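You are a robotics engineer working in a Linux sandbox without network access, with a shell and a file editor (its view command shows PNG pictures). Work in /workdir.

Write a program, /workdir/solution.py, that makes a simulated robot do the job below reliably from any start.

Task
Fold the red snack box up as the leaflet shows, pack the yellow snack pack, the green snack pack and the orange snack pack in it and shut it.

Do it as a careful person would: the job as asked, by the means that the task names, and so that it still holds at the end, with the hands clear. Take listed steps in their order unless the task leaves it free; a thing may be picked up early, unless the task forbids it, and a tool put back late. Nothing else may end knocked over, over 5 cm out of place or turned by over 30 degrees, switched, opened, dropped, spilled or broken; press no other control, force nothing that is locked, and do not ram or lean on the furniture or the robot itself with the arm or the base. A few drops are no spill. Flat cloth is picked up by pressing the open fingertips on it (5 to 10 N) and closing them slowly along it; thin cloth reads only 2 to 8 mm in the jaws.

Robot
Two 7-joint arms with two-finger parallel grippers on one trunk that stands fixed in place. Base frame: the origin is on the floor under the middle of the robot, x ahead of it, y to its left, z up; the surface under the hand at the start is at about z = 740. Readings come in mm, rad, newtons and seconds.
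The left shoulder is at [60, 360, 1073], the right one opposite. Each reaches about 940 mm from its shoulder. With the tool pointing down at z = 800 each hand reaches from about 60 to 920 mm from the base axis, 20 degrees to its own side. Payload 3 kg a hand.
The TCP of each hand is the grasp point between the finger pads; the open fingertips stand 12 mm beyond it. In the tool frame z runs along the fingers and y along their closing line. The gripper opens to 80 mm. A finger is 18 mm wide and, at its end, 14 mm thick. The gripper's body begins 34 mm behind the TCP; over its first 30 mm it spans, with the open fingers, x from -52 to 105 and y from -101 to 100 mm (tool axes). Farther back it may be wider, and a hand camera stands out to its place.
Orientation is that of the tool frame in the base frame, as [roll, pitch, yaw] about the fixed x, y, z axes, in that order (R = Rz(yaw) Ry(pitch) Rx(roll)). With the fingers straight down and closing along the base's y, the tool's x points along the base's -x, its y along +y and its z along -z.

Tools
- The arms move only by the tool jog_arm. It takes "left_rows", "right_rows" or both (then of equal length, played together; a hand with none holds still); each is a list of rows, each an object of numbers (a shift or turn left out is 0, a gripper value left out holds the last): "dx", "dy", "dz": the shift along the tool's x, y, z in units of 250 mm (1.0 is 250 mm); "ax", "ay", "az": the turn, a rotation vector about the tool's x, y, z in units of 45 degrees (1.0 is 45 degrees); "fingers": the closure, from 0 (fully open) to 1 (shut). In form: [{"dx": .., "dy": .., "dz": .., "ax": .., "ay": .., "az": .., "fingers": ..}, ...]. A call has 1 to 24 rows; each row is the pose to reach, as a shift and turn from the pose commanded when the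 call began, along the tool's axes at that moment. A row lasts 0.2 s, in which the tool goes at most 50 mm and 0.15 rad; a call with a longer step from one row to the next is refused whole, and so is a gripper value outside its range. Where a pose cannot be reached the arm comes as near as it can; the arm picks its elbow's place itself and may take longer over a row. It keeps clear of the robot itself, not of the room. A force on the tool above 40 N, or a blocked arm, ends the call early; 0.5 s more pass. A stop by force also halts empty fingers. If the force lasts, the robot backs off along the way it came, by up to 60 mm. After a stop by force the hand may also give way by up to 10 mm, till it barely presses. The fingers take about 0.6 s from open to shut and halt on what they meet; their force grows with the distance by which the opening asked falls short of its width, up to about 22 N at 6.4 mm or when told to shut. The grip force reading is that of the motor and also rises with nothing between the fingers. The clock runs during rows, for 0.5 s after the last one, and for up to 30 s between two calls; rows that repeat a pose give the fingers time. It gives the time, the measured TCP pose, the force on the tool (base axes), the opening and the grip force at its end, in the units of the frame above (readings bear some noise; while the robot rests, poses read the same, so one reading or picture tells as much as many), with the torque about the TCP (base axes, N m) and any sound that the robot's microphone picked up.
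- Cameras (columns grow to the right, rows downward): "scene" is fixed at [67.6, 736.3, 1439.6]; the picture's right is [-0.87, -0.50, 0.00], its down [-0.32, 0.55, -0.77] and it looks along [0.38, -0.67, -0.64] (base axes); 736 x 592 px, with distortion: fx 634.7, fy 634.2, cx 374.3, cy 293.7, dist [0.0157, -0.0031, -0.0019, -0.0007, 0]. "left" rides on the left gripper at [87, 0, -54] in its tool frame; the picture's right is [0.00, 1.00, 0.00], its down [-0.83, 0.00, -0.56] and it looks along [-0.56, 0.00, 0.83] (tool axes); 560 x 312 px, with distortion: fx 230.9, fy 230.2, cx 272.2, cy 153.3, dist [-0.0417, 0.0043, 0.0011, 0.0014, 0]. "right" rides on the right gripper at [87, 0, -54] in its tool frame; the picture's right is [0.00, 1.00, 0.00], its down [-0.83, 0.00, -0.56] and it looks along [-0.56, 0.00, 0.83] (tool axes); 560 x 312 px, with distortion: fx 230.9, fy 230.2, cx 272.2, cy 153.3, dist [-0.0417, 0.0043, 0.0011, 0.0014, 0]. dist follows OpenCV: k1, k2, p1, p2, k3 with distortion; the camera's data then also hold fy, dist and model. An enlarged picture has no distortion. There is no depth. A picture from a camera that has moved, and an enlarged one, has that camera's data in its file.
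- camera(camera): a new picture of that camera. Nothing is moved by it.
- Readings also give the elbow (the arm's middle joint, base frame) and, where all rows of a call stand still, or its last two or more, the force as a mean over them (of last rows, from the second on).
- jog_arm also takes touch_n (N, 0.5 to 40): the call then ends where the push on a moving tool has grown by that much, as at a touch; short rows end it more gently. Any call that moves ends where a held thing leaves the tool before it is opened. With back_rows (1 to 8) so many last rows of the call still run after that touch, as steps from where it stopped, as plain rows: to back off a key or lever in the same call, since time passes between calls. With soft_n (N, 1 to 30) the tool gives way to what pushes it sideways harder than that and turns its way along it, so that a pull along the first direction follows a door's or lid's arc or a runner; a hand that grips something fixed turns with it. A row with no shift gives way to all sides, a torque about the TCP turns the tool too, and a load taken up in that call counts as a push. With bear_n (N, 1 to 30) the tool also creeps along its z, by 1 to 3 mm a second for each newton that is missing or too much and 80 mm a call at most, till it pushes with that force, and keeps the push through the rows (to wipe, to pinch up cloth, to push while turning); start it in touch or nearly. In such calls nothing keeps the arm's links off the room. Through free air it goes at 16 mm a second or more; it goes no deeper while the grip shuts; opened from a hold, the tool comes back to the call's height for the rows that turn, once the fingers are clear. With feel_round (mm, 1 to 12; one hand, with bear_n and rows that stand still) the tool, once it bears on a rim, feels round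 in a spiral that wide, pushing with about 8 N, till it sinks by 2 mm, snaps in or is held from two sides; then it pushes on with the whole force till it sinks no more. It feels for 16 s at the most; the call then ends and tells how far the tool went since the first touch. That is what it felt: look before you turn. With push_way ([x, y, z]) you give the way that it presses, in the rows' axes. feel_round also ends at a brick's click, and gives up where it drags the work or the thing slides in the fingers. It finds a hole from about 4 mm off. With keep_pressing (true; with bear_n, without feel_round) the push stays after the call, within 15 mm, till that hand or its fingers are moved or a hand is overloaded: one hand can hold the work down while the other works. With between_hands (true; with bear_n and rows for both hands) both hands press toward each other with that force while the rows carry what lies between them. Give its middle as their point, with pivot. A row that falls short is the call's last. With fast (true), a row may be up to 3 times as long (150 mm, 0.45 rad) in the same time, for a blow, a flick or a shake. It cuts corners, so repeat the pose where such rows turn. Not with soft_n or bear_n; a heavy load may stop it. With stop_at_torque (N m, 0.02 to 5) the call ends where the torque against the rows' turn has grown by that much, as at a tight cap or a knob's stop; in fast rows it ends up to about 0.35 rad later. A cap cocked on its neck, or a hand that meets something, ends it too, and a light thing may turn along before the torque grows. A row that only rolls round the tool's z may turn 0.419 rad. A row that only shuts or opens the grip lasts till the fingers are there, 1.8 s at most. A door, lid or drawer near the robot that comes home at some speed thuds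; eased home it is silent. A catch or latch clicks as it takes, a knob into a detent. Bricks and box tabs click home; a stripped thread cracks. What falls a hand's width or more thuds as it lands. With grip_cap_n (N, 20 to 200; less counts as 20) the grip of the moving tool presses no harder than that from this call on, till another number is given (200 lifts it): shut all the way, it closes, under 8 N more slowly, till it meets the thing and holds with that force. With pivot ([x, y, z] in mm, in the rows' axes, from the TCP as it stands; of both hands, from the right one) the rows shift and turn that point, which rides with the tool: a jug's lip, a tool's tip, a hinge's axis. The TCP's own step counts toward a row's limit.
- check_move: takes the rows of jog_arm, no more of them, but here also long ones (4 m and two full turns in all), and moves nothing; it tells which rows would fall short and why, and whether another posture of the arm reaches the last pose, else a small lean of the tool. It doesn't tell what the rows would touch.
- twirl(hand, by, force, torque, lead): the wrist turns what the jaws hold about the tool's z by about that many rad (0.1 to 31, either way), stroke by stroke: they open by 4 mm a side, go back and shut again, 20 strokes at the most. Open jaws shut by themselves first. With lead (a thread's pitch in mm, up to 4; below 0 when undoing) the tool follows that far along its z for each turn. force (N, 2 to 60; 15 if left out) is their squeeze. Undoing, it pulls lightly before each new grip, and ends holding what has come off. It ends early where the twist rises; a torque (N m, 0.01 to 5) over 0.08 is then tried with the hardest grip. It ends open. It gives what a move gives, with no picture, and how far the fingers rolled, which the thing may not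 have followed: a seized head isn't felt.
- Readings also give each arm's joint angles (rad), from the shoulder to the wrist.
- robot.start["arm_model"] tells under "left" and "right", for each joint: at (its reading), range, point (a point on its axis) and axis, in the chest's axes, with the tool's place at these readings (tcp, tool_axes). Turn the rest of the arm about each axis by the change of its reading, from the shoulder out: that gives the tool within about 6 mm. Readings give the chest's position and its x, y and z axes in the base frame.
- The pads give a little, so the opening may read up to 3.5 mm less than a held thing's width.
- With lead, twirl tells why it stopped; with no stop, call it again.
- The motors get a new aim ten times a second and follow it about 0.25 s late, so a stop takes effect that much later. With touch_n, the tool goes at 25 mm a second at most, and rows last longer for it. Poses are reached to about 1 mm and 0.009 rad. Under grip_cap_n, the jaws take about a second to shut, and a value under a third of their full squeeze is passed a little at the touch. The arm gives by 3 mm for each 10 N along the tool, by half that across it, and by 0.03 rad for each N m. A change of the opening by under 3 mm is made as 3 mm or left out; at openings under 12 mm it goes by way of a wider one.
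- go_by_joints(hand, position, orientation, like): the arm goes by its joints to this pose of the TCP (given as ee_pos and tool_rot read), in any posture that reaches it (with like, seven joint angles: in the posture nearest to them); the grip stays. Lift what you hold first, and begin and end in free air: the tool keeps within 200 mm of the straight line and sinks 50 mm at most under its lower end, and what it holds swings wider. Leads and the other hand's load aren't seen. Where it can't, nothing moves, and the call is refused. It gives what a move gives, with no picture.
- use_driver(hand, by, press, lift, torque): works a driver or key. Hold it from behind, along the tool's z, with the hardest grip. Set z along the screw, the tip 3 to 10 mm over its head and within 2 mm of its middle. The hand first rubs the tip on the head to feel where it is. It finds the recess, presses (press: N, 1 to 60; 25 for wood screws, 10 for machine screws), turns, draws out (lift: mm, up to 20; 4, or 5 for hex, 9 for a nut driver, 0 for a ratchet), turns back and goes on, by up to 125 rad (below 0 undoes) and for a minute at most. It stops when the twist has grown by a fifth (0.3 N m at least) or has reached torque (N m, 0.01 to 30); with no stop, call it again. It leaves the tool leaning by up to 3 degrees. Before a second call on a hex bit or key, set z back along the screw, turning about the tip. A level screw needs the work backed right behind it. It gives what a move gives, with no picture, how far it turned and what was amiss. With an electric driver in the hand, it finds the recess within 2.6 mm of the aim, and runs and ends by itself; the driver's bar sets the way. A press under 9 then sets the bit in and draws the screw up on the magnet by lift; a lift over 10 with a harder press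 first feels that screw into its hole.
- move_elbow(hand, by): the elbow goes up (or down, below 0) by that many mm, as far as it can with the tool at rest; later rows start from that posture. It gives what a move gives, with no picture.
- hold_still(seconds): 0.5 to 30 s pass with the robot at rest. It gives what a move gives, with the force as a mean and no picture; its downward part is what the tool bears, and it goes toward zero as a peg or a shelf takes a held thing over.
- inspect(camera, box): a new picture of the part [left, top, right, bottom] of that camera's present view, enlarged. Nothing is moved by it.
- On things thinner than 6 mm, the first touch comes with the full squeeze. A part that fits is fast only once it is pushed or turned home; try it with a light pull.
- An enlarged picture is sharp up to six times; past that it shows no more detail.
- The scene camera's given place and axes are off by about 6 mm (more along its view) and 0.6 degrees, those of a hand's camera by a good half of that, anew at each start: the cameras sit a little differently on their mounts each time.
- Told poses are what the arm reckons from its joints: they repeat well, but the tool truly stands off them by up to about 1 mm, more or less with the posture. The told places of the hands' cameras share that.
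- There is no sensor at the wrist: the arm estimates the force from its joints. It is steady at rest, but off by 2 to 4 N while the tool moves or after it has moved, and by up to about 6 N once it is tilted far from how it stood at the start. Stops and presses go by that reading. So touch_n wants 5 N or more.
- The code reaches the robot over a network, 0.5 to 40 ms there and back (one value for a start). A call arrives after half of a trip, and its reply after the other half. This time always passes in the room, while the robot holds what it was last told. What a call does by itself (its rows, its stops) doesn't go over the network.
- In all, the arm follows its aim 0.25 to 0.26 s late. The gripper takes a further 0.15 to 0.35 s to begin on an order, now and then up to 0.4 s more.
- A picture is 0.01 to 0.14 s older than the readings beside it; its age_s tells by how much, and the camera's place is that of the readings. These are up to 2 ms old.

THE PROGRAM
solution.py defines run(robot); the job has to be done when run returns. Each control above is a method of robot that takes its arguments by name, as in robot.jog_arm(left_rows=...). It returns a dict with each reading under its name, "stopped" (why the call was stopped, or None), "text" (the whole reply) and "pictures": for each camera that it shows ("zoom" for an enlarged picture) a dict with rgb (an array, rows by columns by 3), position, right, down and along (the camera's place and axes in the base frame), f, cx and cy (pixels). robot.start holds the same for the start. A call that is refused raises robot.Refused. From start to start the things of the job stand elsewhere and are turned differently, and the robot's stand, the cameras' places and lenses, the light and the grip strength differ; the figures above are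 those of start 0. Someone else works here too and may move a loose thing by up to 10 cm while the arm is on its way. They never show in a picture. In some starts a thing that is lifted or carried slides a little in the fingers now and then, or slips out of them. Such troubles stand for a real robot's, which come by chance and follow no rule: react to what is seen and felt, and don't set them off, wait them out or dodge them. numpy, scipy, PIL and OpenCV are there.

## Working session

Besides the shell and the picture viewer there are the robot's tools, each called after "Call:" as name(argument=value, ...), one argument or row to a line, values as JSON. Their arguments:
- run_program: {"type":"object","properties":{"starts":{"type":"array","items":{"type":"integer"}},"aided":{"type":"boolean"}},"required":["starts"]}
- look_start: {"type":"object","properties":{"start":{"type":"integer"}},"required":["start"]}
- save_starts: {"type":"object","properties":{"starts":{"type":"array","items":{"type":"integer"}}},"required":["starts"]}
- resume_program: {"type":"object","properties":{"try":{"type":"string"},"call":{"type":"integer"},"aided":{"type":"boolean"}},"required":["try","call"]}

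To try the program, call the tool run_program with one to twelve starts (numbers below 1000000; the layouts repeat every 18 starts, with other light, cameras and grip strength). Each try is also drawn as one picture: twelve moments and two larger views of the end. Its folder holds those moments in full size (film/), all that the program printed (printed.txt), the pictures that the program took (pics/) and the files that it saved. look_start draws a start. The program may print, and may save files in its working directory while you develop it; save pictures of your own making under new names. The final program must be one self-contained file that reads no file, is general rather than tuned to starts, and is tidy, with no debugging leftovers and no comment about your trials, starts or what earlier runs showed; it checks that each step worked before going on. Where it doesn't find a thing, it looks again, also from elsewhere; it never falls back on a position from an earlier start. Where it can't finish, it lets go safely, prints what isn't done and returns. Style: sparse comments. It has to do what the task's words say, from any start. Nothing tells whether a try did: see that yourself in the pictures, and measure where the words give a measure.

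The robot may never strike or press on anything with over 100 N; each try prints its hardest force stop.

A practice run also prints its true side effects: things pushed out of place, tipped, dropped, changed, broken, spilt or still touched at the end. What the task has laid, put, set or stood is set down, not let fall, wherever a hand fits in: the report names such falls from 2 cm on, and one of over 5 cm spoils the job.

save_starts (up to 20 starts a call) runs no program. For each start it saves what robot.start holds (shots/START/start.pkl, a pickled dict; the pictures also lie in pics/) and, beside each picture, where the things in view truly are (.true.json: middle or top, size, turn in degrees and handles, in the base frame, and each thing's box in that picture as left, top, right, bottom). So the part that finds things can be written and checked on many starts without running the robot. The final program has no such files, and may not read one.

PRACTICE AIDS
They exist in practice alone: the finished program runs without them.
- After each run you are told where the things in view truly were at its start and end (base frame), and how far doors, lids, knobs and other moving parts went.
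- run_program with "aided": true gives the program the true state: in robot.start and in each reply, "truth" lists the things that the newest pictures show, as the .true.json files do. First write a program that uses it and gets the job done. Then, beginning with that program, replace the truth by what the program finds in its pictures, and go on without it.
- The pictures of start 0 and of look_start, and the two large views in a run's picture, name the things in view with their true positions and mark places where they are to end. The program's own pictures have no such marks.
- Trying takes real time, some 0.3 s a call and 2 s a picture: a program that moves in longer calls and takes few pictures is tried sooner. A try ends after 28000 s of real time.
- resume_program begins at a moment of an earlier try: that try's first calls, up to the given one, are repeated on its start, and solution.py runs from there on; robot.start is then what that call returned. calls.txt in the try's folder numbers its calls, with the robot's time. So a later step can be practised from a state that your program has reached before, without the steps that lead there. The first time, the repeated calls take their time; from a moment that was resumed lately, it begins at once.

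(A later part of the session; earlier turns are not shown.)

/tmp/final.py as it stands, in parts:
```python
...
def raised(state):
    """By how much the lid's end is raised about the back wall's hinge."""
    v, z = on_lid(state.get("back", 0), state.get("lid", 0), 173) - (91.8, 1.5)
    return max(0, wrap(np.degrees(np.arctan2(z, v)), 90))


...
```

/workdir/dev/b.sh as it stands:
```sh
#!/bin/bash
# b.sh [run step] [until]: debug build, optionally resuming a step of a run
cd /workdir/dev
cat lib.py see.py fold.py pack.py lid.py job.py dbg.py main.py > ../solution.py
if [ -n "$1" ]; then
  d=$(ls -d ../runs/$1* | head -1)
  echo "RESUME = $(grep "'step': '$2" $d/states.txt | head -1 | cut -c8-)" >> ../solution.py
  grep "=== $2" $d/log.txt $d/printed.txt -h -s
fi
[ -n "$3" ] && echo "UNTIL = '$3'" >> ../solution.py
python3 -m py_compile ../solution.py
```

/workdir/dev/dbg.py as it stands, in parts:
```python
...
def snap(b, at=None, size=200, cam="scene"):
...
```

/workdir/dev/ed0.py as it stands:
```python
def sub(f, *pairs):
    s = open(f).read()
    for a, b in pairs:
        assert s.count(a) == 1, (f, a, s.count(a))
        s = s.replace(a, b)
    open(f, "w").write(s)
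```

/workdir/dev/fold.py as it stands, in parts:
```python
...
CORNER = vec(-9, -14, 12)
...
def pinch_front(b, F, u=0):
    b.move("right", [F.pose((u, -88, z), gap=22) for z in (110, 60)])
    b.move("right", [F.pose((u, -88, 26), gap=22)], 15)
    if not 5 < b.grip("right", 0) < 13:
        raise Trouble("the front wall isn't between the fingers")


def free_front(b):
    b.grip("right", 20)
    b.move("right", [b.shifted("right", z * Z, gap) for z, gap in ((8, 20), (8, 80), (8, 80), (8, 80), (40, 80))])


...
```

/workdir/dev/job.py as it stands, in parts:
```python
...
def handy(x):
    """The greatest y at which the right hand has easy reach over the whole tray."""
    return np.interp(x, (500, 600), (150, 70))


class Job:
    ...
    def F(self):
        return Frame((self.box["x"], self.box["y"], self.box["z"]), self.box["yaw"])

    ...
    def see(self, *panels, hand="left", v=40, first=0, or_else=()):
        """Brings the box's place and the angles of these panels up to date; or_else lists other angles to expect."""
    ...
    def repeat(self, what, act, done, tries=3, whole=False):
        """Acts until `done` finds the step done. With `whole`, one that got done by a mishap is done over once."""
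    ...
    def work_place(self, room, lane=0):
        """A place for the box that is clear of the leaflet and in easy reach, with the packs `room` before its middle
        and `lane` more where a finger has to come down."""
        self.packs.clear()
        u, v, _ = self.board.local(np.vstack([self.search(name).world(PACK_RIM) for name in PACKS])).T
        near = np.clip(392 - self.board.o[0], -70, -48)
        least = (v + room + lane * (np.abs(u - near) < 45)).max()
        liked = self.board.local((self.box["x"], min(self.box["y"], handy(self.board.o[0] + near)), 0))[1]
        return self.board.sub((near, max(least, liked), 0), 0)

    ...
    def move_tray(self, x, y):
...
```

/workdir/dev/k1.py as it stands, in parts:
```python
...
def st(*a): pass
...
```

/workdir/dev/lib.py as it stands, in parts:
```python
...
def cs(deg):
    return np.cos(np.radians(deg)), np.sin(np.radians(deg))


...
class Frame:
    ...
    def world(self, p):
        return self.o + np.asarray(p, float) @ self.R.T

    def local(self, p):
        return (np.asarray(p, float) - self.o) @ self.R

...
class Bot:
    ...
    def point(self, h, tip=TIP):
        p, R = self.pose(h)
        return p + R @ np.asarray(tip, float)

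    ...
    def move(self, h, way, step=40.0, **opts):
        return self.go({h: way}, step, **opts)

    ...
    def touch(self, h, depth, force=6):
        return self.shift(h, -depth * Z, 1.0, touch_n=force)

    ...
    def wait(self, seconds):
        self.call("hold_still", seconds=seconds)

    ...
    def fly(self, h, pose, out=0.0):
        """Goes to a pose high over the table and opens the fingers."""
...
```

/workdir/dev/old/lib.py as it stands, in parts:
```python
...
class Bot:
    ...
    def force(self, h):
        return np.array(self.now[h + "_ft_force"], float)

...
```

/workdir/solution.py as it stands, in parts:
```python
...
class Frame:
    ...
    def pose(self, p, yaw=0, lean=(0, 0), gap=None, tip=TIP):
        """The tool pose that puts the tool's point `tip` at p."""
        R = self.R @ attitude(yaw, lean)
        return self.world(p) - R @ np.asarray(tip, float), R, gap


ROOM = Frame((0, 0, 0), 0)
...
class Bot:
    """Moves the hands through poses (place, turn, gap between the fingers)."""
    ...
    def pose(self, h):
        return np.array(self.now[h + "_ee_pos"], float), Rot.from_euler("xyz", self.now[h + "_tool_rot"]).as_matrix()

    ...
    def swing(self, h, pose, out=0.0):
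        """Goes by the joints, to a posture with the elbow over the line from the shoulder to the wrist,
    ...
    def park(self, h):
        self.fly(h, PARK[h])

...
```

Call:
run_program(
  starts=[115],
  aided=true,
)

```text
start 115: the program ran to its end; ended at 3 s after 2 calls; force stops 0; side effects: none; picture: runs/077_start115/film.png
truly, at the start (base frame, mm): red snack box middle [445.0, 163.0, 753.0], turned 0.0 degrees; yellow snack pack middle [530.0, -130.0, 762.0], turned -87.0 degrees; red snack box inside top [445.0, 165.0, 755.0], turned 0.0 degrees; green snack pack middle [626.0, -151.0, 758.0], turned -90.0 degrees; orange snack pack middle [452.0, -127.0, 762.0], turned -100.0 degrees; red snack box back wall middle [445.0, 280.0, 753.0], turned to -0.0 degrees (shut 90.0, open 0.0); red snack box right back ear middle [556.0, 279.0, 753.0], turned to 0.0 degrees (shut 90.0, open 0.0); red snack box right side middle [556.0, 163.0, 753.0], turned to 0.0 degrees (shut 90.0, open 0.0); order box board middle [445.0, 170.0, 746.0], turned -90.0 degrees; red snack box lid middle [445.0, 391.0, 753.0], turned to 0.0 degrees (shut 90.0, open 0.0); red snack box right lid wing middle [546.0, 394.0, 753.0], turned to 0.0 degrees (shut 90.0, open 0.0); red snack box left back ear middle [334.0, 279.0, 753.0], turned to 0.0 degrees (shut 90.0, open 0.0); red snack box left side middle [334.0, 163.0, 753.0], turned to 0.0 degrees (shut 90.0, open 0.0); red snack box left lid wing middle [344.0, 394.0, 753.0], turned to 0.0 degrees (shut 90.0, open 0.0); red snack box front wall middle [445.0, 47.0, 753.0], turned to -0.0 degrees (shut 90.0, open 0.0); red snack box right front ear middle [556.0, 46.0, 753.0], turned to -0.0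 degrees (shut 90.0, open 0.0)
truly, at the end (base frame, mm): red snack box middle [445.0, 163.0, 753.0], turned 0.0 degrees; yellow snack pack middle [530.0, -130.0, 762.0], turned -87.0 degrees; red snack box inside top [445.0, 165.0, 755.0], turned 0.0 degrees; green snack pack middle [626.0, -151.0, 758.0], turned -90.0 degrees; orange snack pack middle [452.0, -127.0, 762.0], turned -100.0 degrees; red snack box lid flap middle [445.0, 497.0, 753.0], turned to 0.0 degrees (shut 90.0, open 0.0); red snack box lid middle [445.0, 391.0, 753.0], turned to 0.0 degrees (shut 90.0, open 0.0); red snack box left lid wing middle [344.0, 394.0, 753.0], turned to 0.0 degrees (shut 90.0, open 0.0); red snack box right lid wing middle [546.0, 394.0, 753.0], turned to 0.0 degrees (shut 90.0, open 0.0); red snack box back wall middle [445.0, 280.0, 753.0], turned to -0.0 degrees (shut 90.0, open 0.0); red snack box left back ear middle [334.0, 279.0, 753.0], turned to 0.0 degrees (shut 90.0, open 0.0); red snack box inner wall middle [445.0, -8.0, 753.0], turned to 0.0 degrees (shut 90.0, open 0.0); red snack box right back ear middle [556.0, 279.0, 753.0], turned to 0.0 degrees (shut 90.0, open 0.0); red snack box wall top middle [445.0, 19.0, 753.0], turned to 0.0 degrees (shut 90.0, open 0.0); red snack box right front ear middle [556.0, 46.0, 753.0], turned to -0.0 degrees (shut 90.0, open 0.0); red snack box front wall middle [445.0, 47.0, 753.0], turned to -0.0 degrees (shut 90.0, open 0.0)
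truly, parts that move: red snack box back wall turns from 90 (shut) to 0 (open) degrees: -0 at the start, -0 to -0 on the way, -0 at the end; red snack box right back ear turns from 90 (shut) to 0 (open) degrees: 0 at the start, 0 to 0 on the way, 0 at the end; red snack box right side turns from 90 (shut) to 0 (open) degrees: 0 at the start, 0 to 0 on the way, 0 at the end; red snack box lid turns from 90 (shut) to 0 (open) degrees: 0 at the start, 0 to 0 on the way, 0 at the end; red snack box right lid wing turns from 90 (shut) to 0 (open) degrees: 0 at the start, 0 to 0 on the way, 0 at the end; red snack box left back ear turns from 90 (shut) to 0 (open) degrees: 0 at the start, 0 to 0 on the way, 0 at the end; red snack box left side turns from 90 (shut) to 0 (open) degrees: 0 at the start, 0 to 0 on the way, 0 at the end; red snack box left lid wing turns from 90 (shut) to 0 (open) degrees: 0 at the start, 0 to 0 on the way, 0 at the end
```

```bash
cd /workdir; cp dev/old/final3.py solution.py; ls runs/077*/pics
```

```text
000_left.json
000_left.png
000_right.json
000_right.png
000_scene.json
000_scene.png
002_zoom.json
002_zoom.png
```

View /workdir/runs/077_start115/pics/002_zoom.png

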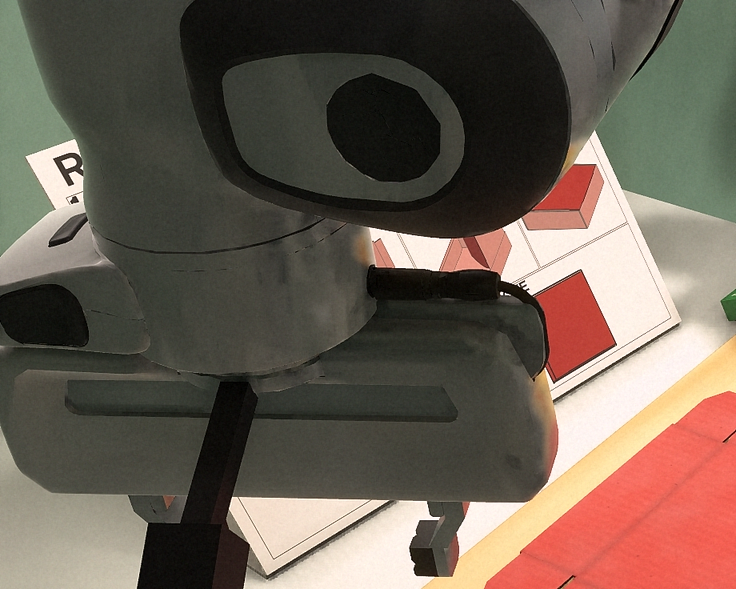

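```bash
cd /workdir; cat >> solution.py <<'E'


def run(robot):
    b = Bot(robot)
    b.park("right")
    b.swing("left", ROOM.pose((470, 0, 930), -40))
    robot.inspect(camera="scene", box=[30, 80, 340, 340])
E
```

```text
(no output)
```

Call:
run_program(
  starts=[115],
  aided=true,
)

```text
start 115: the program ran to its end; ended at 5 s after 3 calls; force stops 0; side effects: none; picture: runs/078_start115/film.png
truly, at the start (base frame, mm): red snack box middle [445.0, 163.0, 753.0], turned 0.0 degrees; yellow snack pack middle [530.0, -130.0, 762.0], turned -87.0 degrees; red snack box inside top [445.0, 165.0, 755.0], turned 0.0 degrees; green snack pack middle [626.0, -151.0, 758.0], turned -90.0 degrees; orange snack pack middle [452.0, -127.0, 762.0], turned -100.0 degrees; red snack box back wall middle [445.0, 280.0, 753.0], turned to -0.0 degrees (shut 90.0, open 0.0); red snack box right back ear middle [556.0, 279.0, 753.0], turned to 0.0 degrees (shut 90.0, open 0.0); red snack box right side middle [556.0, 163.0, 753.0], turned to 0.0 degrees (shut 90.0, open 0.0); order box board middle [445.0, 170.0, 746.0], turned -90.0 degrees; red snack box lid middle [445.0, 391.0, 753.0], turned to 0.0 degrees (shut 90.0, open 0.0); red snack box right lid wing middle [546.0, 394.0, 753.0], turned to 0.0 degrees (shut 90.0, open 0.0); red snack box left back ear middle [334.0, 279.0, 753.0], turned to 0.0 degrees (shut 90.0, open 0.0); red snack box left side middle [334.0, 163.0, 753.0], turned to 0.0 degrees (shut 90.0, open 0.0); red snack box left lid wing middle [344.0, 394.0, 753.0], turned to 0.0 degrees (shut 90.0, open 0.0); red snack box front wall middle [445.0, 47.0, 753.0], turned to -0.0 degrees (shut 90.0, open 0.0); red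 snack box right front ear middle [556.0, 46.0, 753.0], turned to -0.0 degrees (shut 90.0, open 0.0)
truly, at the end (base frame, mm): red snack box middle [445.0, 163.0, 753.0], turned 0.0 degrees; yellow snack pack middle [530.0, -130.0, 762.0], turned -87.0 degrees; red snack box inside top [445.0, 165.0, 755.0], turned 0.0 degrees; green snack pack middle [626.0, -151.0, 758.0], turned -90.0 degrees; orange snack pack middle [452.0, -127.0, 762.0], turned -100.0 degrees; red snack box inner wall middle [445.0, -8.0, 753.0], turned to 0.0 degrees (shut 90.0, open 0.0); red snack box wall top middle [445.0, 19.0, 753.0], turned to 0.0 degrees (shut 90.0, open 0.0); red snack box front wall middle [445.0, 47.0, 753.0], turned to -0.0 degrees (shut 90.0, open 0.0); red snack box right front ear middle [556.0, 46.0, 753.0], turned to -0.0 degrees (shut 90.0, open 0.0); red snack box left front ear middle [334.0, 46.0, 753.0], turned to -0.0 degrees (shut 90.0, open 0.0); order box board middle [445.0, 170.0, 746.0], turned -90.0 degrees; red snack box right side middle [556.0, 163.0, 753.0], turned to 0.0 degrees (shut 90.0, open 0.0); red snack box left side middle [334.0, 163.0, 753.0], turned to 0.0 degrees (shut 90.0, open 0.0); red snack box back wall middle [445.0, 280.0, 753.0], turned to -0.0 degrees (shut 90.0, open 0.0); red snack box right back ear middle [556.0, 279.0, 753.0], turned to 0.0 degrees (shut 90.0, open 0.0); order box leaflet middle [789.0, 134.0, 873.0], turned -96.0 degrees
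truly, parts that move: red snack box back wall turns from 90 (shut) to 0 (open) degrees: -0 at the start, -0 to -0 on the way, -0 at the end; red snack box right back ear turns from 90 (shut) to 0 (open) degrees: 0 at the start, 0 to 0 on the way, 0 at the end; red snack box right side turns from 90 (shut) to 0 (open) degrees: 0 at the start, 0 to 0 on the way, 0 at the end; red snack box lid turns from 90 (shut) to 0 (open) degrees: 0 at the start, 0 to 0 on the way, 0 at the end; red snack box right lid wing turns from 90 (shut) to 0 (open) degrees: 0 at the start, 0 to 0 on the way, 0 at the end; red snack box left back ear turns from 90 (shut) to 0 (open) degrees: 0 at the start, 0 to 0 on the way, 0 at the end; red snack box left side turns from 90 (shut) to 0 (open) degrees: 0 at the start, 0 to 0 on the way, 0 at the end; red snack box left lid wing turns from 90 (shut) to 0 (open) degrees: 0 at the start, 0 to 0 on the way, 0 at the end
```

```bash
cd /workdir; cp dev/old/final3.py solution.py; cp runs/078*/pics/*zoom.png dev/leaflet.png
```

```text
(no output)
```

View /workdir/dev/leaflet.png

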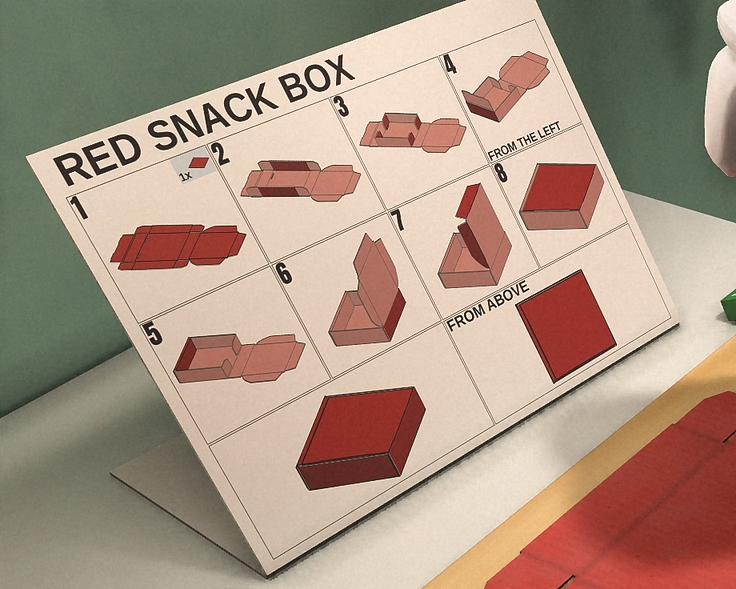

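```bash
cd /workdir/dev
mkdir -p old/c12 && cp lib.py see.py fold.py pack.py lid.py job.py old/c12/; grep -H "=== pack" ../runs/076*/log.txt; sed -n '/def pinch_front/,$p' fold.py; sed -n '/def fit(/,/def let_go/p;/def pack(/,$p' job.py; cat k1.py
```

```text
../runs/076_start1/log.txt:=== pack the snacks call 206 t=432
../runs/076_start115/log.txt:=== pack the snacks call 199 t=417
../runs/076_start117/log.txt:=== pack the snacks call 199 t=407
../runs/076_start2/log.txt:=== pack the snacks call 194 t=417
../runs/076_start3/log.txt:=== pack the snacks call 204 t=423
../runs/076_start5/log.txt:=== pack the snacks call 200 t=424
def pinch_front(b, F, u=0):
    b.move("right", [F.pose((u, -88, z), gap=22) for z in (110, 60)])
    b.move("right", [F.pose((u, -88, 26), gap=22)], 15)
    if not 5 < b.grip("right", 0) < 13:
        raise Trouble("the front wall isn't between the fingers")


def free_front(b):
    b.grip("right", 20)
    b.move("right", [b.shifted("right", z * Z, gap) for z, gap in ((8, 20), (8, 80), (8, 80), (8, 80), (40, 80))])


def draw_tray(b, F, G):
    b.park("left")
    pinch_front(b, F); st(b, "pinched %.1f" % b.opening("right"), "right", F)
    b.move("right", [G.pose((0, -88, 26.3))], 15)
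    free_front(b); st(b, "drawn")
    def fit(self, view, panels=(), or_else=()):
        # Till the survey is made, a free height takes up the camera's error.
        free = PLACE + panels + (() if self.board else ("z",))
        fits = [fit_box([view], {**self.box, **dict(zip(panels, angles))}, free) for angles in ((), *or_else)]
        if max(share for _, share in fits) < 0.88:
            fits += [fit_box([view], search_box(view, state, panels), free) for state, _ in fits]
        fits[1:] = [fit for fit in fits[1:] if all(-15 < fit[0][name] < 135 or "ear" in name for name in panels)]
        state, share = min(fits, key=lambda fit: view.mismatch(fit[0]) + 2000 * (fit is not fits[0]))
        seen(self, view, state, share, panels)
        if share > 0.8:
            self.box = {**state, "z": self.box["z"]}
        return share > 0.8

    def see(self, *panels, hand="left", v=40, first=0, or_else=()):
        """Brings the box's place and the angles of these panels up to date; or_else lists other angles to expect."""
        for look in (LOOKS[hand] * 2)[first:]:
            before = self.F
            for view in self.views(hand, before.world((0, v, 0)), look):
                if self.fit(view, panels, or_else) and np.linalg.norm(self.F.o - before.o) < 40:
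                    return view
        raise Trouble("the box is not to be made out")

    def let_go(self):
    def pack(self):
        if self.box["y"] > handy(self.box["x"]) + 20:
            self.move_tray(*self.work_place(150).o[:2])
        for name, v, goal in zip(PACKS, (26, 26, 60), (-44, 0, 44)):
            self.stow(name, v, goal)

    def move_tray(self, x, y):
        goal = Frame((x, y, self.box["z"]), self.board.yaw)

        def draw():
            draw_tray(self.b, self.F, goal)
            self.box.update(x=x, y=y, yaw=goal.yaw)

        def there():
            self.see(v=150)
            return np.linalg.norm(self.F.o - goal.o) < 15

        if np.linalg.norm(self.F.o - goal.o) > 15:
            self.repeat("draw the tray into reach", draw, there)

    def fold_lid(self):
        x, y, _ = self.board.o
        self.move_tray(x - 70, max(y - 265, -80))
        for su in END:
            self.stand_up(su, "wing", 205, 82, 39, 85)

        def creased():
            self.box["flap"] = 70
            self.see("flap", v=230, or_else=[(0,)])
            return self.box["flap"] > 58

        self.repeat("crease the flap", lambda: crease_flap(self.b, self.F), creased)
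        if self.box["x"] < 420:
            self.move_tray(min(x + 10, 460), self.box["y"])

    def shut(self):
        def close():
            a = raised(self.box)
            if a < 20:
                lift_lid(self.b, self.F, a)
                a = 15
            else:
                a = min(a - 4, 135)
                reach_lid(self.b, self.F, a)
            if a < 58:
                crease_back(self.b, self.F, a)
                a = 64
            close_lid(self.b, self.F, a)

        def closed():
            self.box.update(back=88, lid=92, flap=88)
            self.see("back", "lid", "flap", v=0, first=1, or_else=((0, 0, 70), (30, 5, 70), (45, 45, 70), (85, 50, 70)))
            return self.box["back"] + self.box["lid"] > 175

        self.repeat("shut the lid", close, closed, 4)


def run(robot):
    job = Job(robot)
    steps = [("find the blank", job.survey), ("draw the blank clear", job.place_blank),
             ("fold the sides", job.fold_sides), ("fold the ears", job.fold_ears),
             ("lock the front wall", job.fold_front), ("pack the snacks", job.pack),
             ("fold the wings and the flap", job.fold_lid), ("shut the lid", job.shut)]
    steps = resume(job, steps)
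    try:
        while steps:
            mark(job, steps[0][0])
            steps[0][1]()
            steps.pop(0)
    except Exception as why:
        print(f"Stopped: {why}. Not done: {', '.join(name for name, _ in steps)}.")
    try:
        job.let_go()
        for h in HANDS:
            job.b.park(h)
    except Trouble as why:
        print(f"The hands are not parked: {why}")
    finish(job)
import sys; from fake import *
from lay import LAY
for f in ('lib.py','see.py','fold.py','pack.py','lid.py','job.py'): exec(open(f).read())
def st(*a): pass
tp=seen=rep=fail=finish=st
def resume(j,s): return s
def mark(j,n): j.b.robot.tag=n.split()[0]+'-'+n.split()[-1]; j.stage=j.b.robot.tag
Bot.trace=lambda *a:None
Bot.look=lambda *a:None
def tagged(name):
    f=globals()[name]
    def g(b,*a,**k):
        old=b.robot.tag; b.robot.tag=old+'/'+name+''.join(str(x) for x in a[1:2] if isinstance(x,int))+(a[0][0] if isinstance(a[0],str) else '')
        try: return f(b,*a,**k)
        finally: b.robot.tag=old
    globals()[name]=g
for n in 'drag_blank fold_lengthwise fold_ears fold_front seat_front crease_flap draw_tray lift_lid crease_back reach_lid close_lid push_pack'.split(): tagged(n)
_mp=carry_pack
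def carry_pack(b,P,o,F,v):
    _mp(b,P,o,F,v); n=min(TRUE,key=lambda n:np.linalg.norm(TRUE[n].o-P.o)); TRUE[n]=F.sub((0,v,0),0)
_pp=push_pack
def push_pack(b,F,v,g):
    _pp(b,F,v,g); n=min(TRUE,key=lambda n:np.linalg.norm(TRUE[n].o-F.world((0,v,0)))); TRUE[n]=F.sub((0,g,0),0)
def fit(self,view,panels=(),o=()):
    if not hasattr(self,'init'): self.init=1; t=L['red snack box']; self.box.update(x=t['centre'][0],y=t['centre'][1],yaw=t['yaw'])
    for p in panels: self.box[p]=90 if p!='flap' else 70
    return True
Job.fit=fit
def find_pack(v,n,*a): return TRUE[n],1
def ear_angle(*a): return 90
def fit_box(v,s,*a): return s,1
def find_board(*a):
    t=L.get('order box board') or dict(centre=[445,220 if S==2 else 120]); return 1,Frame((*t['centre'][:2],752),0)
_print=print
def one(s):
    global L,TRUE,S,print
    S=s; L=LAY[s]; TRUE={n:Frame((*L[n+' snack pack']['centre'][:2],752),L[n+' snack pack']['yaw']) for n in PACKS}
    out=[]; print=lambda *a:out.append(' '.join(map(str,a))) if not str(a[0]).startswith('{') and not (a[0]=='offset' and a[3]>=5) else 0
    r=Fake(); run(r); print=_print
    r.report('%d t=%.0f %s'%(s,r.t,' '.join(out)))
np.set_printoptions(precision=0,suppress=True)
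from multiprocessing import Pool
with Pool(2) as p: p.map(one,[int(a) for a in sys.argv[1:]])
```

```bash
cd /workdir/dev; wc -l fake.py; grep -n "def \|^class " fake.py; cat fin.py | head -40; cat mont.py
```

```text
128 fake.py
8:def rot(a, t):
12:def seg(a, b, r, s=12):
16:def boxp(x, y, z, s=10):
23:class Arm:
24:    def __init__(s, h):
35:    def fk(s, q):
42:    def swing(s, pt):
45:    def ik(s, p, R, sw=None):
59:    def spheres(s, gap):
65:def clearance(a, b):
74:class Fake:
76:    def __init__(s, sw=0.0):
81:    def read(s):
87:    def note(s):
100:    def jog_arm(s, left_rows=None, right_rows=None, **o):
115:    def go_by_joints(s, hand, position, orientation, like):
120:    def hold_still(s, seconds): s.t += seconds; return s.read()
121:    def report(s, title):
"""Builds the final solution.py without the debug calls."""
import re, ast, sys
src = "".join(open(f).read() for f in "lib.py see.py fold.py pack.py lid.py job.py".split())
DBG = r"(?:st|seen|rep|tp|fail|mark|finish)\(|print\(\"goal\"|print\(\"offset\"|print\(self\.b\.mounts|self\.trace\(|steps = resume\("
out = []
for line in src.split("\n"):
    if re.match(r"\s*(%s)" % DBG, line):
        continue
    line = re.sub(r"; (%s).*$" % DBG, "", line)
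    out.append(line)
text = "\n".join(out).rstrip("\n") + "\n"
ast.parse(text)
open(sys.argv[1] if len(sys.argv) > 1 else "../solution.py", "w").write(text)
tree = ast.parse(text)
defined = {n.name for n in ast.walk(tree) if isinstance(n, (ast.FunctionDef, ast.ClassDef))} | {n.id for n in ast.walk(tree) if isinstance(n, ast.Name) and isinstance(n.ctx, ast.Store)}
defined |= {a.arg for n in ast.walk(tree) if isinstance(n, ast.arguments) for a in n.args + n.kwonlyargs + [x for x in (n.vararg, n.kwarg) if x]}
defined |= {(a.asname or a.name) for n in ast.walk(tree) if isinstance(n, (ast.Import, ast.ImportFrom)) for a in n.names}
defined |= {n.name for n in ast.walk(tree) if isinstance(n, ast.ExceptHandler) and n.name}
used = {n.id for n in ast.walk(tree) if isinstance(n, ast.Name) and isinstance(n.ctx, ast.Load)} | {n.attr for n in ast.walk(tree) if isinstance(n, ast.Attribute)}
import builtins
print("unused:", sorted(defined - used - {"_", "run", "__init__"}))
print("undefined:", sorted({n.id for n in ast.walk(tree) if isinstance(n, ast.Name)} - defined - set(dir(builtins))))
for f in ast.walk(tree):
    if isinstance(f, ast.FunctionDef):
        loads = {n.id for n in ast.walk(f) if isinstance(n, ast.Name) and isinstance(n.ctx, ast.Load)}
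        stores = {n.id for n in ast.walk(f) if isinstance(n, ast.Name) and isinstance(n.ctx, ast.Store)} | {a.arg for a in f.args.args}
        if stores - loads - {"_", "self"}: print("  unused in", f.name, stores - loads - {"_", "self"})
lines = text.split("\n")
print(len(lines), "lines;", sum(len(l) > 120 for l in lines), "over 120;", sum(len(l) > 130 for l in lines), "over 130; semicolons:", [i + 1 for i, l in enumerate(lines) if "; " in l and '"""' not in l and "#" not in l])
import sys,glob
from PIL import Image, ImageDraw
# mont.py run first last cols width [glob]
run=sorted(glob.glob('/workdir/runs/%s*'%sys.argv[1]))[-1]
a,b=int(sys.argv[2]),int(sys.argv[3]); cols=int(sys.argv[4]); w=int(sys.argv[5])
pat=sys.argv[6] if len(sys.argv)>6 else '*'
fs=[f for f in sorted(glob.glob(run+'/pics/*_%s.png'%pat)) if a<=int(f.split('/')[-1].split('_')[0])<=b]
ims=[Image.open(f) for f in fs]
ims=[i.resize((w,int(i.size[1]*w/i.size[0])),Image.LANCZOS) for i in ims]
rows=[ims[i:i+cols] for i in range(0,len(ims),cols)]
H=sum(max(i.size[1] for i in r) for r in rows)
W=Image.new('RGB',(w*min(cols,len(ims)),H)); y=0;k=0
for r in rows:
    for j,i in enumerate(r):
        W.paste(i,(j*w,y)); ImageDraw.Draw(W).text((j*w+3,y+3),fs[k].split('/')[-1],fill=(255,255,0)); k+=1
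    y+=max(i.size[1] for i in r)
W.save('/tmp/m.png'); print(run,len(fs),W.size)
```

```bash
cd /workdir/dev; python3 - <<'E'
from ed0 import sub
open("fold.py","a").write('''

def fold_back(b, F):
    """Swings the back wall up by the far end of the flat lid, then presses the lid open again."""
    h = "left"

    def under(a, r):
        lean = np.interp(a, (0.5, 3, 8, 15, 60, 100), (0, 18, 29, 44, 44, 36))
        return F.pose((0, 91.8 + r * cs(a)[0], floor + r * cs(a)[1]), 0, (12, lean), 0, CORNER)

    def over(a, r):
        return F.pose((0, 91.8 + r * cs(a)[0], 4 + r * cs(a)[1]), 0, (12, -a / 4), 0, CORNER * (1, -1, 1))

    pinch_front(b, F); st(b, "anchor", "right", F)
    b.fly(h, F.pose((0, 375, 150), 0, (12, 0)))
    b.move(h, [F.pose((0, 361, z), 0, (12, 0), 0, CORNER) for z in (70, 6)])
    b.touch(h, 10)
    floor = F.local(b.point(h, CORNER))[2] + 0.3; st(b, "floor", h, F, CORNER)
    b.move(h, [under(0, 267), under(0, 256)], 2.5); st(b, "pushed", h, F, CORNER)
    for aa in ((0.4, 0.8, 1.3, 2, 3), (4, 5, 6.5, 8), (10, 12, 14, 16, 18)):
        b.move(h, [under(a, 256) for a in aa]); st(b, "lift", h, F, CORNER)
    b.move(h, [under(a, np.interp(a, (18, 30), (256, 235))) for a in range(20, 32, 2)]); st(b, "under", h, F, CORNER); snap(b, F.world((0, 200, 60)), 260)
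    for aa in (range(33, 61, 3), range(63, 85, 3), range(86, 105, 2)):
        b.move(h, [under(a, 235) for a in aa]); st(b, "up R%s" % b.force("right"), h, F, CORNER)
    snap(b, F.world((0, 100, 100)), 260)
    b.wait(2)
    b.move(h, [under(a, 235) for a in range(100, 25, -5)] + [under(28, 295)]); st(b, "back", h, F, CORNER)
    b.move(h, [over(50, 300), over(62, 300), over(62, 215)]); st(b, "over", h, F, CORNER)
    b.move(h, [over(a, 215) for a in np.linspace(58, 1, 20)]); st(b, "flat R%s" % b.force("right"), h, F, CORNER)
    b.wait(3)
    b.move(h, [over(a, 215) for a in range(5, 40, 6)]); st(b, "let up", h, F, CORNER)
    free_front(b); st(b, "freed")
''')
sub("job.py", ('''    def pack(self):
        if self.box["y"] > handy(self.box["x"]) + 20:
            self.move_tray(*self.work_place(150).o[:2])
''', '''    def fold_back(self):
        def creased():
            self.box.update(back=14, lid=0, flap=5)
            self.see("back", "lid", "flap", v=150, or_else=((0, 0, 0), (35, 3, 10)))
            return 5 < raised(self.box) < 24

        self.move_tray(*self.work_place(150).o[:2])
        self.repeat("fold the back wall", lambda: fold_back(self.b, self.F), creased, 1)

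    def pack(self):
'''), ('''        liked = self.board.local((self.box["x"], min(self.box["y"], handy(self.board.o[0] + near)), 0))[1]
        return self.board.sub((near, max(least, liked), 0), 0)''', '''        liked = self.board.local((self.box["x"], min(self.box["y"], handy(self.board.o[0] + near)), 0))[1]
        return self.board.sub((near, max(least, min(liked, -20)), 0), 0)'''),
('''("lock the front wall", job.fold_front), ("pack the snacks", job.pack),
             ("fold the wings and the flap", job.fold_lid), ("shut the lid", job.shut)]''', '''("lock the front wall", job.fold_front), ("fold the back wall", job.fold_back),
             ("pack the snacks", job.pack), ("fold the wings and the flap", job.fold_lid), ("shut the lid", job.shut)]'''))
sub("k1.py", ("tp=seen=", "snap=tp=seen="), ("drag_blank fold_lengthwise", "drag_blank fold_back fold_lengthwise"), ("self.box[p]=90 if p!='flap' else 70", "self.box[p]=(90 if p!='flap' else 70) if 'back' not in panels or 'shut' in self.stage else {'back':14,'flap':70}.get(p,0 if p=='lid' else 90)"), ("Bot.look=", "Bot.force=lambda *a:0\nBot.look="))
E
sed -i 's/DBG = r"(?:st|seen/DBG = r"(?:snap|st|seen/' fin.py; sed -n 74,128p fake.py; python3 k1.py 1 2 5 7 2>&1 | grep -E "^[0-9]|fold_back|rror" | cut -c1-220
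```

```text
class Fake:
    class Refused(Exception): pass
    def __init__(s, sw=0.0):
        s.arm = {h: Arm(h) for h in ('left', 'right')}; s.sw = sw; s.t = 0; s.log = {}; s.where = {}; s.tag = ''
        s.cmd = {h: a.fk(a.q)[:2] for h, a in s.arm.items()}; s.gap = {h: 80. for h in s.arm}
        for a in s.arm.values(): a.err = 0
        s.start = s.read()
    def read(s):
        r = {'stopped': None, 'text': 't: heard: click' if 'ock' in s.tag else 't: ', 't': s.t, 'pictures': {}}
        for h, a in s.arm.items():
            r.update({h + '_ee_pos': s.cmd[h][0], h + '_tool_rot': Rot.from_matrix(s.cmd[h][1]).as_euler('xyz'), h + '_ft_force': [0, 0, 0], h + '_ft_torque': [0, 0, 0],
                      h + '_opening': 41 if abs(s.gap[h] - 38) < .1 else 3 if 'lift_lid' in s.tag else max(s.gap[h], 9.2), h + '_grasp_force': 0, h + '_elbow': a.fk(a.q)[3][3], h + '_joint angles': a.q})
        return r
    def note(s):
        L = s.log.setdefault(s.tag, {})
        S = [s.arm[h].spheres(s.gap[h]) for h in s.arm]
        d = clearance(*S)
        for h, x in zip('LR', S): d[h + ' floor'] = min(x[1][:len(BODY), 2].min(), (x[0][25:, 2] - x[0][25:, 3]).min()) - 752
        for h, a in s.arm.items():
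            m = np.degrees(np.minimum(a.q - a.rng[:, 0], a.rng[:, 1] - a.q))
            d['%s q%d' % (h[0].upper(), m.argmin() + 1)] = m.min(); d[h[0].upper() + ' miss'] = -a.err
            pt = a.fk(a.q)[3]; d[h[0].upper() + ' out'] = (520 if h == 'left' else 500) - abs(pt[3][1]); d[h[0].upper() + ' swing'] = 55 - abs(np.degrees(a.swing(pt)))
            d[h[0].upper() + ' reach'] = 719 - np.linalg.norm(a.fk(a.q)[3][4] - a.P[0])
        for k, v in d.items():
            if v < L.get(k, 1e9):
                L[k] = v; s.where[s.tag, k] = 't=%.0f %s ' % (s.t, clearance.at) + ' | '.join('%s tcp%s yaw%.0f elb%s wr%s q7=%.0f' % (h[0], f[0].round(), np.degrees(np.arctan2(-f[1][1, 0], -f[1][0, 0])), f[3][3].round(), f[3][4].round(), np.degrees(a.q[6])) for h, a in s.arm.items() for f in [a.fk(a.q)])
    def jog_arm(s, left_rows=None, right_rows=None, **o):
        rows = {h: r for h, r in (('left', left_rows), ('right', right_rows)) if r}
        n = len(next(iter(rows.values()))); base = dict(s.cmd)
        stop = None
        for k in range(n):
            for h, r in rows.items():
                g = lambda *ks: np.array([r[k].get(x, 0) for x in ks])
                p0, R0 = base[h]
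                s.cmd[h] = p0 + R0 @ g('dx', 'dy', 'dz') * 250, R0 @ Rot.from_rotvec(g('ax', 'ay', 'az') * np.pi / 4).as_matrix()
                if 'fingers' in r[k]: s.gap[h] = 80 * (1 - r[k]['fingers'])
                if k % 2 == 0 or k == n - 1: s.arm[h].ik(*s.cmd[h], s.sw)
            if k % 2 == 0 or k == n - 1: s.note()
            if 'touch_n' in o and (s.cmd[h][0] + 12 * s.cmd[h][1][:, 2])[2] < (755.5 if o['touch_n'] == 7 else 752.5): stop = 'touch'; break
        s.t += 0.2 * n + 0.5
        return {**s.read(), 'stopped': stop}
    def go_by_joints(s, hand, position, orientation, like):
        a = s.arm[hand]; s.cmd[hand] = np.array(position), Rot.from_euler('xyz', orientation).as_matrix()
        q0 = a.q; a.q = np.clip(np.array(like, float), *a.rng.T); a.ik(*s.cmd[hand]); a.ik(*s.cmd[hand]); q1 = a.q; s.t += 3
        for k in np.linspace(0.15, 1, 7): a.q = q0 + (q1 - q0) * k; s.note()
        return s.read()
    def hold_still(s, seconds): s.t += seconds; return s.read()
    def report(s, title):
        out = []
        for tag, L in s.log.items():
            lim = lambda k: -3 if 'miss' in k else 0 if 'out' in k or 'swing' in k else 7 if k == 'hands' or 'floor' in k else 4 if ' q' in k else 12 if 'reach' in k else 9 if k == 'arms' else 17
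            bad = ['%s %.0f' % (k, v) for k, v in L.items() if v < lim(k)]
            if bad and tag: out.append('[%s: %s]' % (tag, ', '.join(bad)))
            if os.environ.get('V'): out += ['\n      %s %s\n' % (k, s.where[tag, k]) for k, v in L.items() if v < lim(k) and tag and ' q' not in k]
        print(title, ' '.join(out) or 'ok', flush=True)
1 t=871 goal [388. 147. 752.] 0.0 [fold-sides/fold_lengthwise1: L swing -0] [fold-ears/fold_earsr: R q7 0]
2 t=875 goal [392. 230. 752.] 0.0 [fold-sides: L out -8] [fold-ears/fold_earsr: arms -1, R q7 0] [fold-flap: L out -1] [shut-lid/close_lid64: arms 9]
7 t=858 goal [392. 153. 752.] 0.0 [fold-ears/fold_earsr: R q7 0]
5 t=852 goal [566. 162. 752.] 0.0 [find-blank: R reach 7] [fold-ears/fold_earsr: R q7 3] [fold-flap/fold_lengthwise1: arms -1]
```

```bash
cd /workdir/dev; cat > bb.sh <<'E'
#!/bin/bash
# bb.sh run until: resume an order-P run at its packing step, beginning with the back wall
./b.sh $1 'pack the snacks' "$2"
echo "RESUME['step'] = 'fold the back wall'" >> ../solution.py
E
chmod +x bb.sh; ./bb.sh 076_start1/ 'fold the back wall'; tail -4 ../solution.py | cut -c1-200
```

```text
        pickle.dump(LOG, open("views.pkl", "wb")); raise
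RESUME = 
UNTIL = 'fold the back wall'
RESUME['step'] = 'fold the back wall'grep: ../runs/076_start1/calls.txt/states.txt: Not a directory
  File "../solution.py", line 1555
    RESUME = 
             ^
SyntaxError: invalid syntax
```

Call:
resume_program(
  try="076_start1",
  call=206,
  aided=true,
)

```text
start 1: the program crashed; ended at 432 s after 0 calls; force stops 0; side effects: none; picture: runs/079_start1/film.png
truly, at the start (base frame, mm): red snack box middle [436.0, 122.0, 753.0], turned 0.0 degrees; yellow snack pack middle [596.0, -211.0, 762.0], turned 39.0 degrees; red snack box inside top [436.0, 123.0, 755.0], turned 0.0 degrees; green snack pack middle [434.0, -172.0, 762.0], turned -92.0 degrees; orange snack pack middle [322.0, -156.0, 762.0], turned -100.0 degrees; red snack box right back ear middle [548.0, 237.0, 753.0], turned to 0.0 degrees (shut 90.0, open 0.0); red snack box back wall middle [437.0, 238.0, 753.0], turned to -0.0 degrees (shut 90.0, open 0.0); red snack box right side middle [547.0, 121.0, 753.0], turned to 0.0 degrees (shut 90.0, open 0.0); order box board middle [436.0, 128.0, 746.0], turned -90.0 degrees; red snack box right lid wing middle [539.0, 351.0, 753.0], turned to 0.0 degrees (shut 90.0, open 0.0); red snack box lid middle [438.0, 349.0, 753.0], turned to 0.0 degrees (shut 90.0, open 0.0); red snack box left back ear middle [326.0, 238.0, 753.0], turned to 0.0 degrees (shut 90.0, open 0.0); red snack box left side middle [325.0, 123.0, 753.0], turned to 0.0 degrees (shut 90.0, open 0.0); red snack box right front ear middle [546.0, 3.0, 753.0], turned to -0.0 degrees (shut 90.0, open 0.0); red snack box front wall middle [435.0, 5.0, 753.0], turned to -0.0 degrees (shut 90.0, open 0.0); red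 snack box left lid wing middle [337.0, 353.0, 753.0], turned to 0.0 degrees (shut 90.0, open 0.0)
truly, at the end (base frame, mm): red snack box middle [394.0, 144.0, 753.0], turned -1.0 degrees; yellow snack pack middle [596.0, -211.0, 762.0], turned 39.0 degrees; red snack box inside top [394.0, 146.0, 755.0], turned -1.0 degrees; green snack pack middle [434.0, -172.0, 762.0], turned -92.0 degrees; orange snack pack middle [322.0, -156.0, 762.0], turned -100.0 degrees; red snack box wall top middle [392.0, 55.0, 803.0], turned to 87.3 degrees (shut 90.0, open 0.0); red snack box right side middle [481.0, 142.0, 778.0], turned to 90.6 degrees (shut 90.0, open 0.0); red snack box right back ear middle [455.0, 231.0, 778.0], turned to 88.8 degrees (shut 90.0, open 0.0); red snack box inner wall middle [392.0, 59.0, 779.0], turned to 91.8 degrees (shut 90.0, open 0.0); red snack box front wall middle [392.0, 52.0, 778.0], turned to 89.4 degrees (shut 90.0, open 0.0); order box board middle [436.0, 128.0, 746.0], turned -90.0 degrees; red snack box left side middle [309.0, 146.0, 778.0], turned to 91.5 degrees (shut 90.0, open 0.0); red snack box left back ear middle [338.0, 234.0, 777.0], turned to 89.0 degrees (shut 90.0, open 0.0); red snack box back wall middle [397.0, 260.0, 753.0], turned to -0.0 degrees (shut 90.0, open 0.0); red snack box lid middle [400.0, 371.0, 753.0], turned to 0.0 degrees (shut 90.0, open 0.0); red snack box right lid wing middle [501.0, 372.0, 754.0], turned to 0.4 degrees (shut 90.0, open 0.0)
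truly, parts that move: red snack box right back ear turns from 90 (shut) to 0 (open) degrees: 0 at the start, -59 to 153.7 on the way, 88.8 at the end; red snack box back wall turns from 90 (shut) to 0 (open) degrees: -0 at the start, -1 to 0.8 on the way, -0 at the end; red snack box right side turns from 90 (shut) to 0 (open) degrees: 0 at the start, 0 to 154.8 on the way, 90.6 at the end; red snack box right lid wing turns from 90 (shut) to 0 (open) degrees: 0 at the start, 0 to 0.4 on the way, 0.4 at the end; red snack box lid turns from 90 (shut) to 0 (open) degrees: 0 at the start, 0 to 0.9 on the way, 0 at the end; red snack box left back ear turns from 90 (shut) to 0 (open) degrees: 0 at the start, -72.8 to 153.4 on the way, 89 at the end; red snack box left side turns from 90 (shut) to 0 (open) degrees: 0 at the start, 0 to 159.1 on the way, 91.5 at the end; red snack box right front ear turns from 90 (shut) to 0 (open) degrees: -0 at the start, -51.9 to 153.3 on the way, 89.6 at the end
Traceback (most recent call last):
  File "solution.py", line 1555
    RESUME = 
             ^
SyntaxError: invalid syntax
```

```bash
cd /workdir; cut -c1-200 runs/079*/log.txt; ls runs/079*/pics | grep zoom
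```

```text
cut: 'runs/079*/log.txt': No such file or directory
```

```bash
cd /workdir/dev; ./bb.sh 076_start1 'fold the back wall'; tail -3 ../solution.py | cut -c1-200
```

```text
=== pack the snacks call 206 t=432
RESUME = {'step': 'pack the snacks', 'box': {'x': 394.64, 'y': 144.12, 'z': 752.5, 'yaw': -1.42, 'near side': 92.81, 'near front ear': 89.0, 'near back ear': 89.0, 'far side': 90.54, 'far front ear': 
UNTIL = 'fold the back wall'
RESUME['step'] = 'fold the back wall'
```

Call:
resume_program(
  try="076_start1",
  call=206,
  aided=true,
)

```text
start 1: the program ran to its end; ended at 521 s after 45 calls; force stops 0; side effects: none; picture: runs/080_start1/film.png
truly, at the start (base frame, mm): red snack box middle [436.0, 122.0, 753.0], turned 0.0 degrees; yellow snack pack middle [596.0, -211.0, 762.0], turned 39.0 degrees; red snack box inside top [436.0, 123.0, 755.0], turned 0.0 degrees; green snack pack middle [434.0, -172.0, 762.0], turned -92.0 degrees; orange snack pack middle [322.0, -156.0, 762.0], turned -100.0 degrees; red snack box right back ear middle [548.0, 237.0, 753.0], turned to 0.0 degrees (shut 90.0, open 0.0); red snack box back wall middle [437.0, 238.0, 753.0], turned to -0.0 degrees (shut 90.0, open 0.0); red snack box right side middle [547.0, 121.0, 753.0], turned to 0.0 degrees (shut 90.0, open 0.0); order box board middle [436.0, 128.0, 746.0], turned -90.0 degrees; red snack box right lid wing middle [539.0, 351.0, 753.0], turned to 0.0 degrees (shut 90.0, open 0.0); red snack box lid middle [438.0, 349.0, 753.0], turned to 0.0 degrees (shut 90.0, open 0.0); red snack box left back ear middle [326.0, 238.0, 753.0], turned to 0.0 degrees (shut 90.0, open 0.0); red snack box left side middle [325.0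, 123.0, 753.0], turned to 0.0 degrees (shut 90.0, open 0.0); red snack box right front ear middle [546.0, 3.0, 753.0], turned to -0.0 degrees (shut 90.0, open 0.0); red snack box front wall middle [435.0, 5.0, 753.0], turned to -0.0 degrees (shut 90.0, open 0.0); red snack box left lid wing middle [337.0, 353.0, 753.0], turned to 0.0 degrees (shut 90.0, open 0.0)
truly, at the end (base frame, mm): red snack box middle [388.0, 111.0, 753.0], turned -1.0 degrees; yellow snack pack middle [596.0, -211.0, 762.0], turned 39.0 degrees; red snack box inside top [388.0, 113.0, 755.0], turned -1.0 degrees; green snack pack middle [434.0, -172.0, 762.0], turned -92.0 degrees; orange snack pack middle [322.0, -156.0, 762.0], turned -100.0 degrees; red snack box lid flap middle [392.0, 443.0, 782.0], turned to 1.4 degrees (shut 90.0, open 0.0); red snack box lid middle [391.0, 337.0, 767.0], turned to 6.0 degrees (shut 90.0, open 0.0); red snack box right lid wing middle [492.0, 339.0, 767.0], turned to 0.4 degrees (shut 90.0, open 0.0); red snack box left lid wing middle [290.0, 342.0, 767.0], turned to 0.1 degrees (shut 90.0, open 0.0); red snack box back wall middle [389.0, 227.0, 754.0], turned to 1.8 degrees (shut 90.0, open 0.0); red snack box right back ear middle [448.0, 199.0, 778.0], turned to 88.7 degrees (shut 90.0, open 0.0); red snack box left back ear middle [331.0, 200.0, 777.0], turned to 89.0 degrees (shut 90.0, open 0.0); red snack box wall top middle [387.0, 22.0, 803.0], turned to 86.0 degrees (shut 90.0, open 0.0); red snack box right front ear middle [444.0, 22.0, 778.0], turned to 89.6 degrees (shut 90.0, open 0.0); red snack box front wall middle [387.0, 19.0, 778.0], turned to 89.4 degrees (shut 90.0, open 0.0)
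truly, parts that move: red snack box right back ear turns from 90 (shut) to 0 (open) degrees: 0 at the start, 0 to 88.8 on the way, 88.7 at the end; red snack box back wall turns from 90 (shut) to 0 (open) degrees: -0 at the start, -0.1 to 1.8 on the way, 1.8 at the end; red snack box right side turns from 90 (shut) to 0 (open) degrees: 0 at the start, 0 to 90.6 on the way, 90.6 at the end; red snack box right lid wing turns from 90 (shut) to 0 (open) degrees: 0 at the start, 0 to 0.4 on the way, 0.4 at the end; red snack box lid turns from 90 (shut) to 0 (open) degrees: 0 at the start, 0 to 51.1 on the way, 6 at the end; red snack box left back ear turns from 90 (shut) to 0 (open) degrees: 0 at the start, 0 to 89 on the way, 89 at the end; red snack box left side turns from 90 (shut) to 0 (open) degrees: 0 at the start, 0 to 91.5 on the way, 91.5 at the end; red snack box right front ear turns from 90 (shut) to 0 (open) degrees: -0 at the start, -0 to 89.6 on the way, 89.6 at the end
end t=521 box 388,111,753 y-1 t0 fFE=90 nBE=89 fBE=89 FW=89 WT=86 BW=2 LID=6 nW=0 fW=0 FL=1
```

```bash
cd /workdir; cut -c1-200 runs/080*/log.txt; ls runs/080*/pics | grep zoom
```

```text
=== fold the back wall call 0 t=432
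PACKS#0 y [ 212. -351.] err [ 2. -1.] 0 | g [  48. -313.] err [1. 2.] -0 | o [ -66. -300.] err [-1.  2.] -0
pinched 9.7 t=445 [  1.1 -86.6  25.9] F[ 2.  -1.3  1.4] gap 9.7/22N box 394,145,754 y-1 t0 nS=92 fS=91 nBE=89 fBE=89 FW=90 WT=87 IW=93
drawn t=450 box 388,111,754 y-1 t0 
SEE#1 l share 0.98 at 388.2 111.4 -0.6 err 0.2 0.4 0.4 
anchor t=464 [ -0.9 -88.   26. ] F[ 1.1 -1.6  1.4] gap 9.7/22N box 388,111,754 y-1 t0 nFE=90
floor t=470 [  0.4 361.3  -0.4] F[1.4 0.7 1. ] gap 0.0/16N box 388,111,754 y-1 t0  bw~-0
pushed t=472 [  0.1 349.9   0.3] F[ 0.7  7.4 -0.2] gap 0.0/16N box 388,108,753 y-1 t0  bw~0
lift t=473 [  0.8 349.3  13.9] F[0.5 8.5 0.7] gap 0.0/16N box 389,108,754 y-1 t0 LID=2 bw~1
lift t=474 [  0.8 347.   36.6] F[-0.5  5.5 -0.2] gap 0.0/16N box 388,108,754 y-1 t0 LID=6 bw~3
lift t=476 [  0.3 337.1  79.8] F[1.2 6.4 1.1] gap 0.0/16N box 388,108,754 y-1 t0 LID=12 FL=2 bw~8
under t=478 [  0.6 297.2 118.1] F[1.4 6.  4.3] gap 0.0/16N box 388,109,754 y-1 t0 LID=35 bw~2
up R[ 0.6 -0.4  0.7] t=481 [  0.7 208.7 203. ] F[-0.7  0.2 -0.1] gap 0.0/17N box 388,111,756 y-1 t1 LID=46 bw~24
up R[ 0.  -0.3  0.2] t=483 [  1.2 115.6 233.2] F[ 0.7  2.5 -1.1] gap 0.0/16N box 388,111,756 y-1 t1 LID=49 bw~45
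up R[-0.1 -1.2 -0.7] t=485 [  1.1  34.2 227.6] F[0.4 1.3 0.4] gap 0.0/16N box 388,111,755 y-1 t1 LID=51 bw~63
back t=492 [ -0.3 352.2 138.1] F[0.8 1.7 0. ] gap 0.0/17N box 388,111,754 y-1 t0 LID=23 bw~24
over t=495 [ -0.4 165.2 186.3] F[ 0.8 -0.9 -0.3] gap 0.0/16N box 388,111,754 y-1 t0  bw~24
flat R[0.9 0.  0.7] t=500 [  0.  278.6   6.9] F[ 0.7 -0.6  0.8] gap 0.0/16N box 388,111,754 y-1 t0 LID=2 bw~0
let up t=505 [ -0.1 239.7 122.5] F[0.5 0.  0.5] gap 0.0/16N box 388,111,754 y-1 t0 LID=6 bw~2
freed t=509 box 388,111,753 y-1 t0  bw~2
SEE#2 l share 0.98 at 388.2 111.2 -0.8 err 0.2 0.2 0.2 BW=3(2) LID=6(6) FL=1(1)
end t=521 box 388,111,753 y-1 t0 fFE=90 nBE=89 fBE=89 FW=89 WT=86 BW=2 LID=6 nW=0 fW=0 FL=1
274_zoom.json
274_zoom.png
278_zoom.json
278_zoom.png
294_zoom.json
294_zoom.png
```

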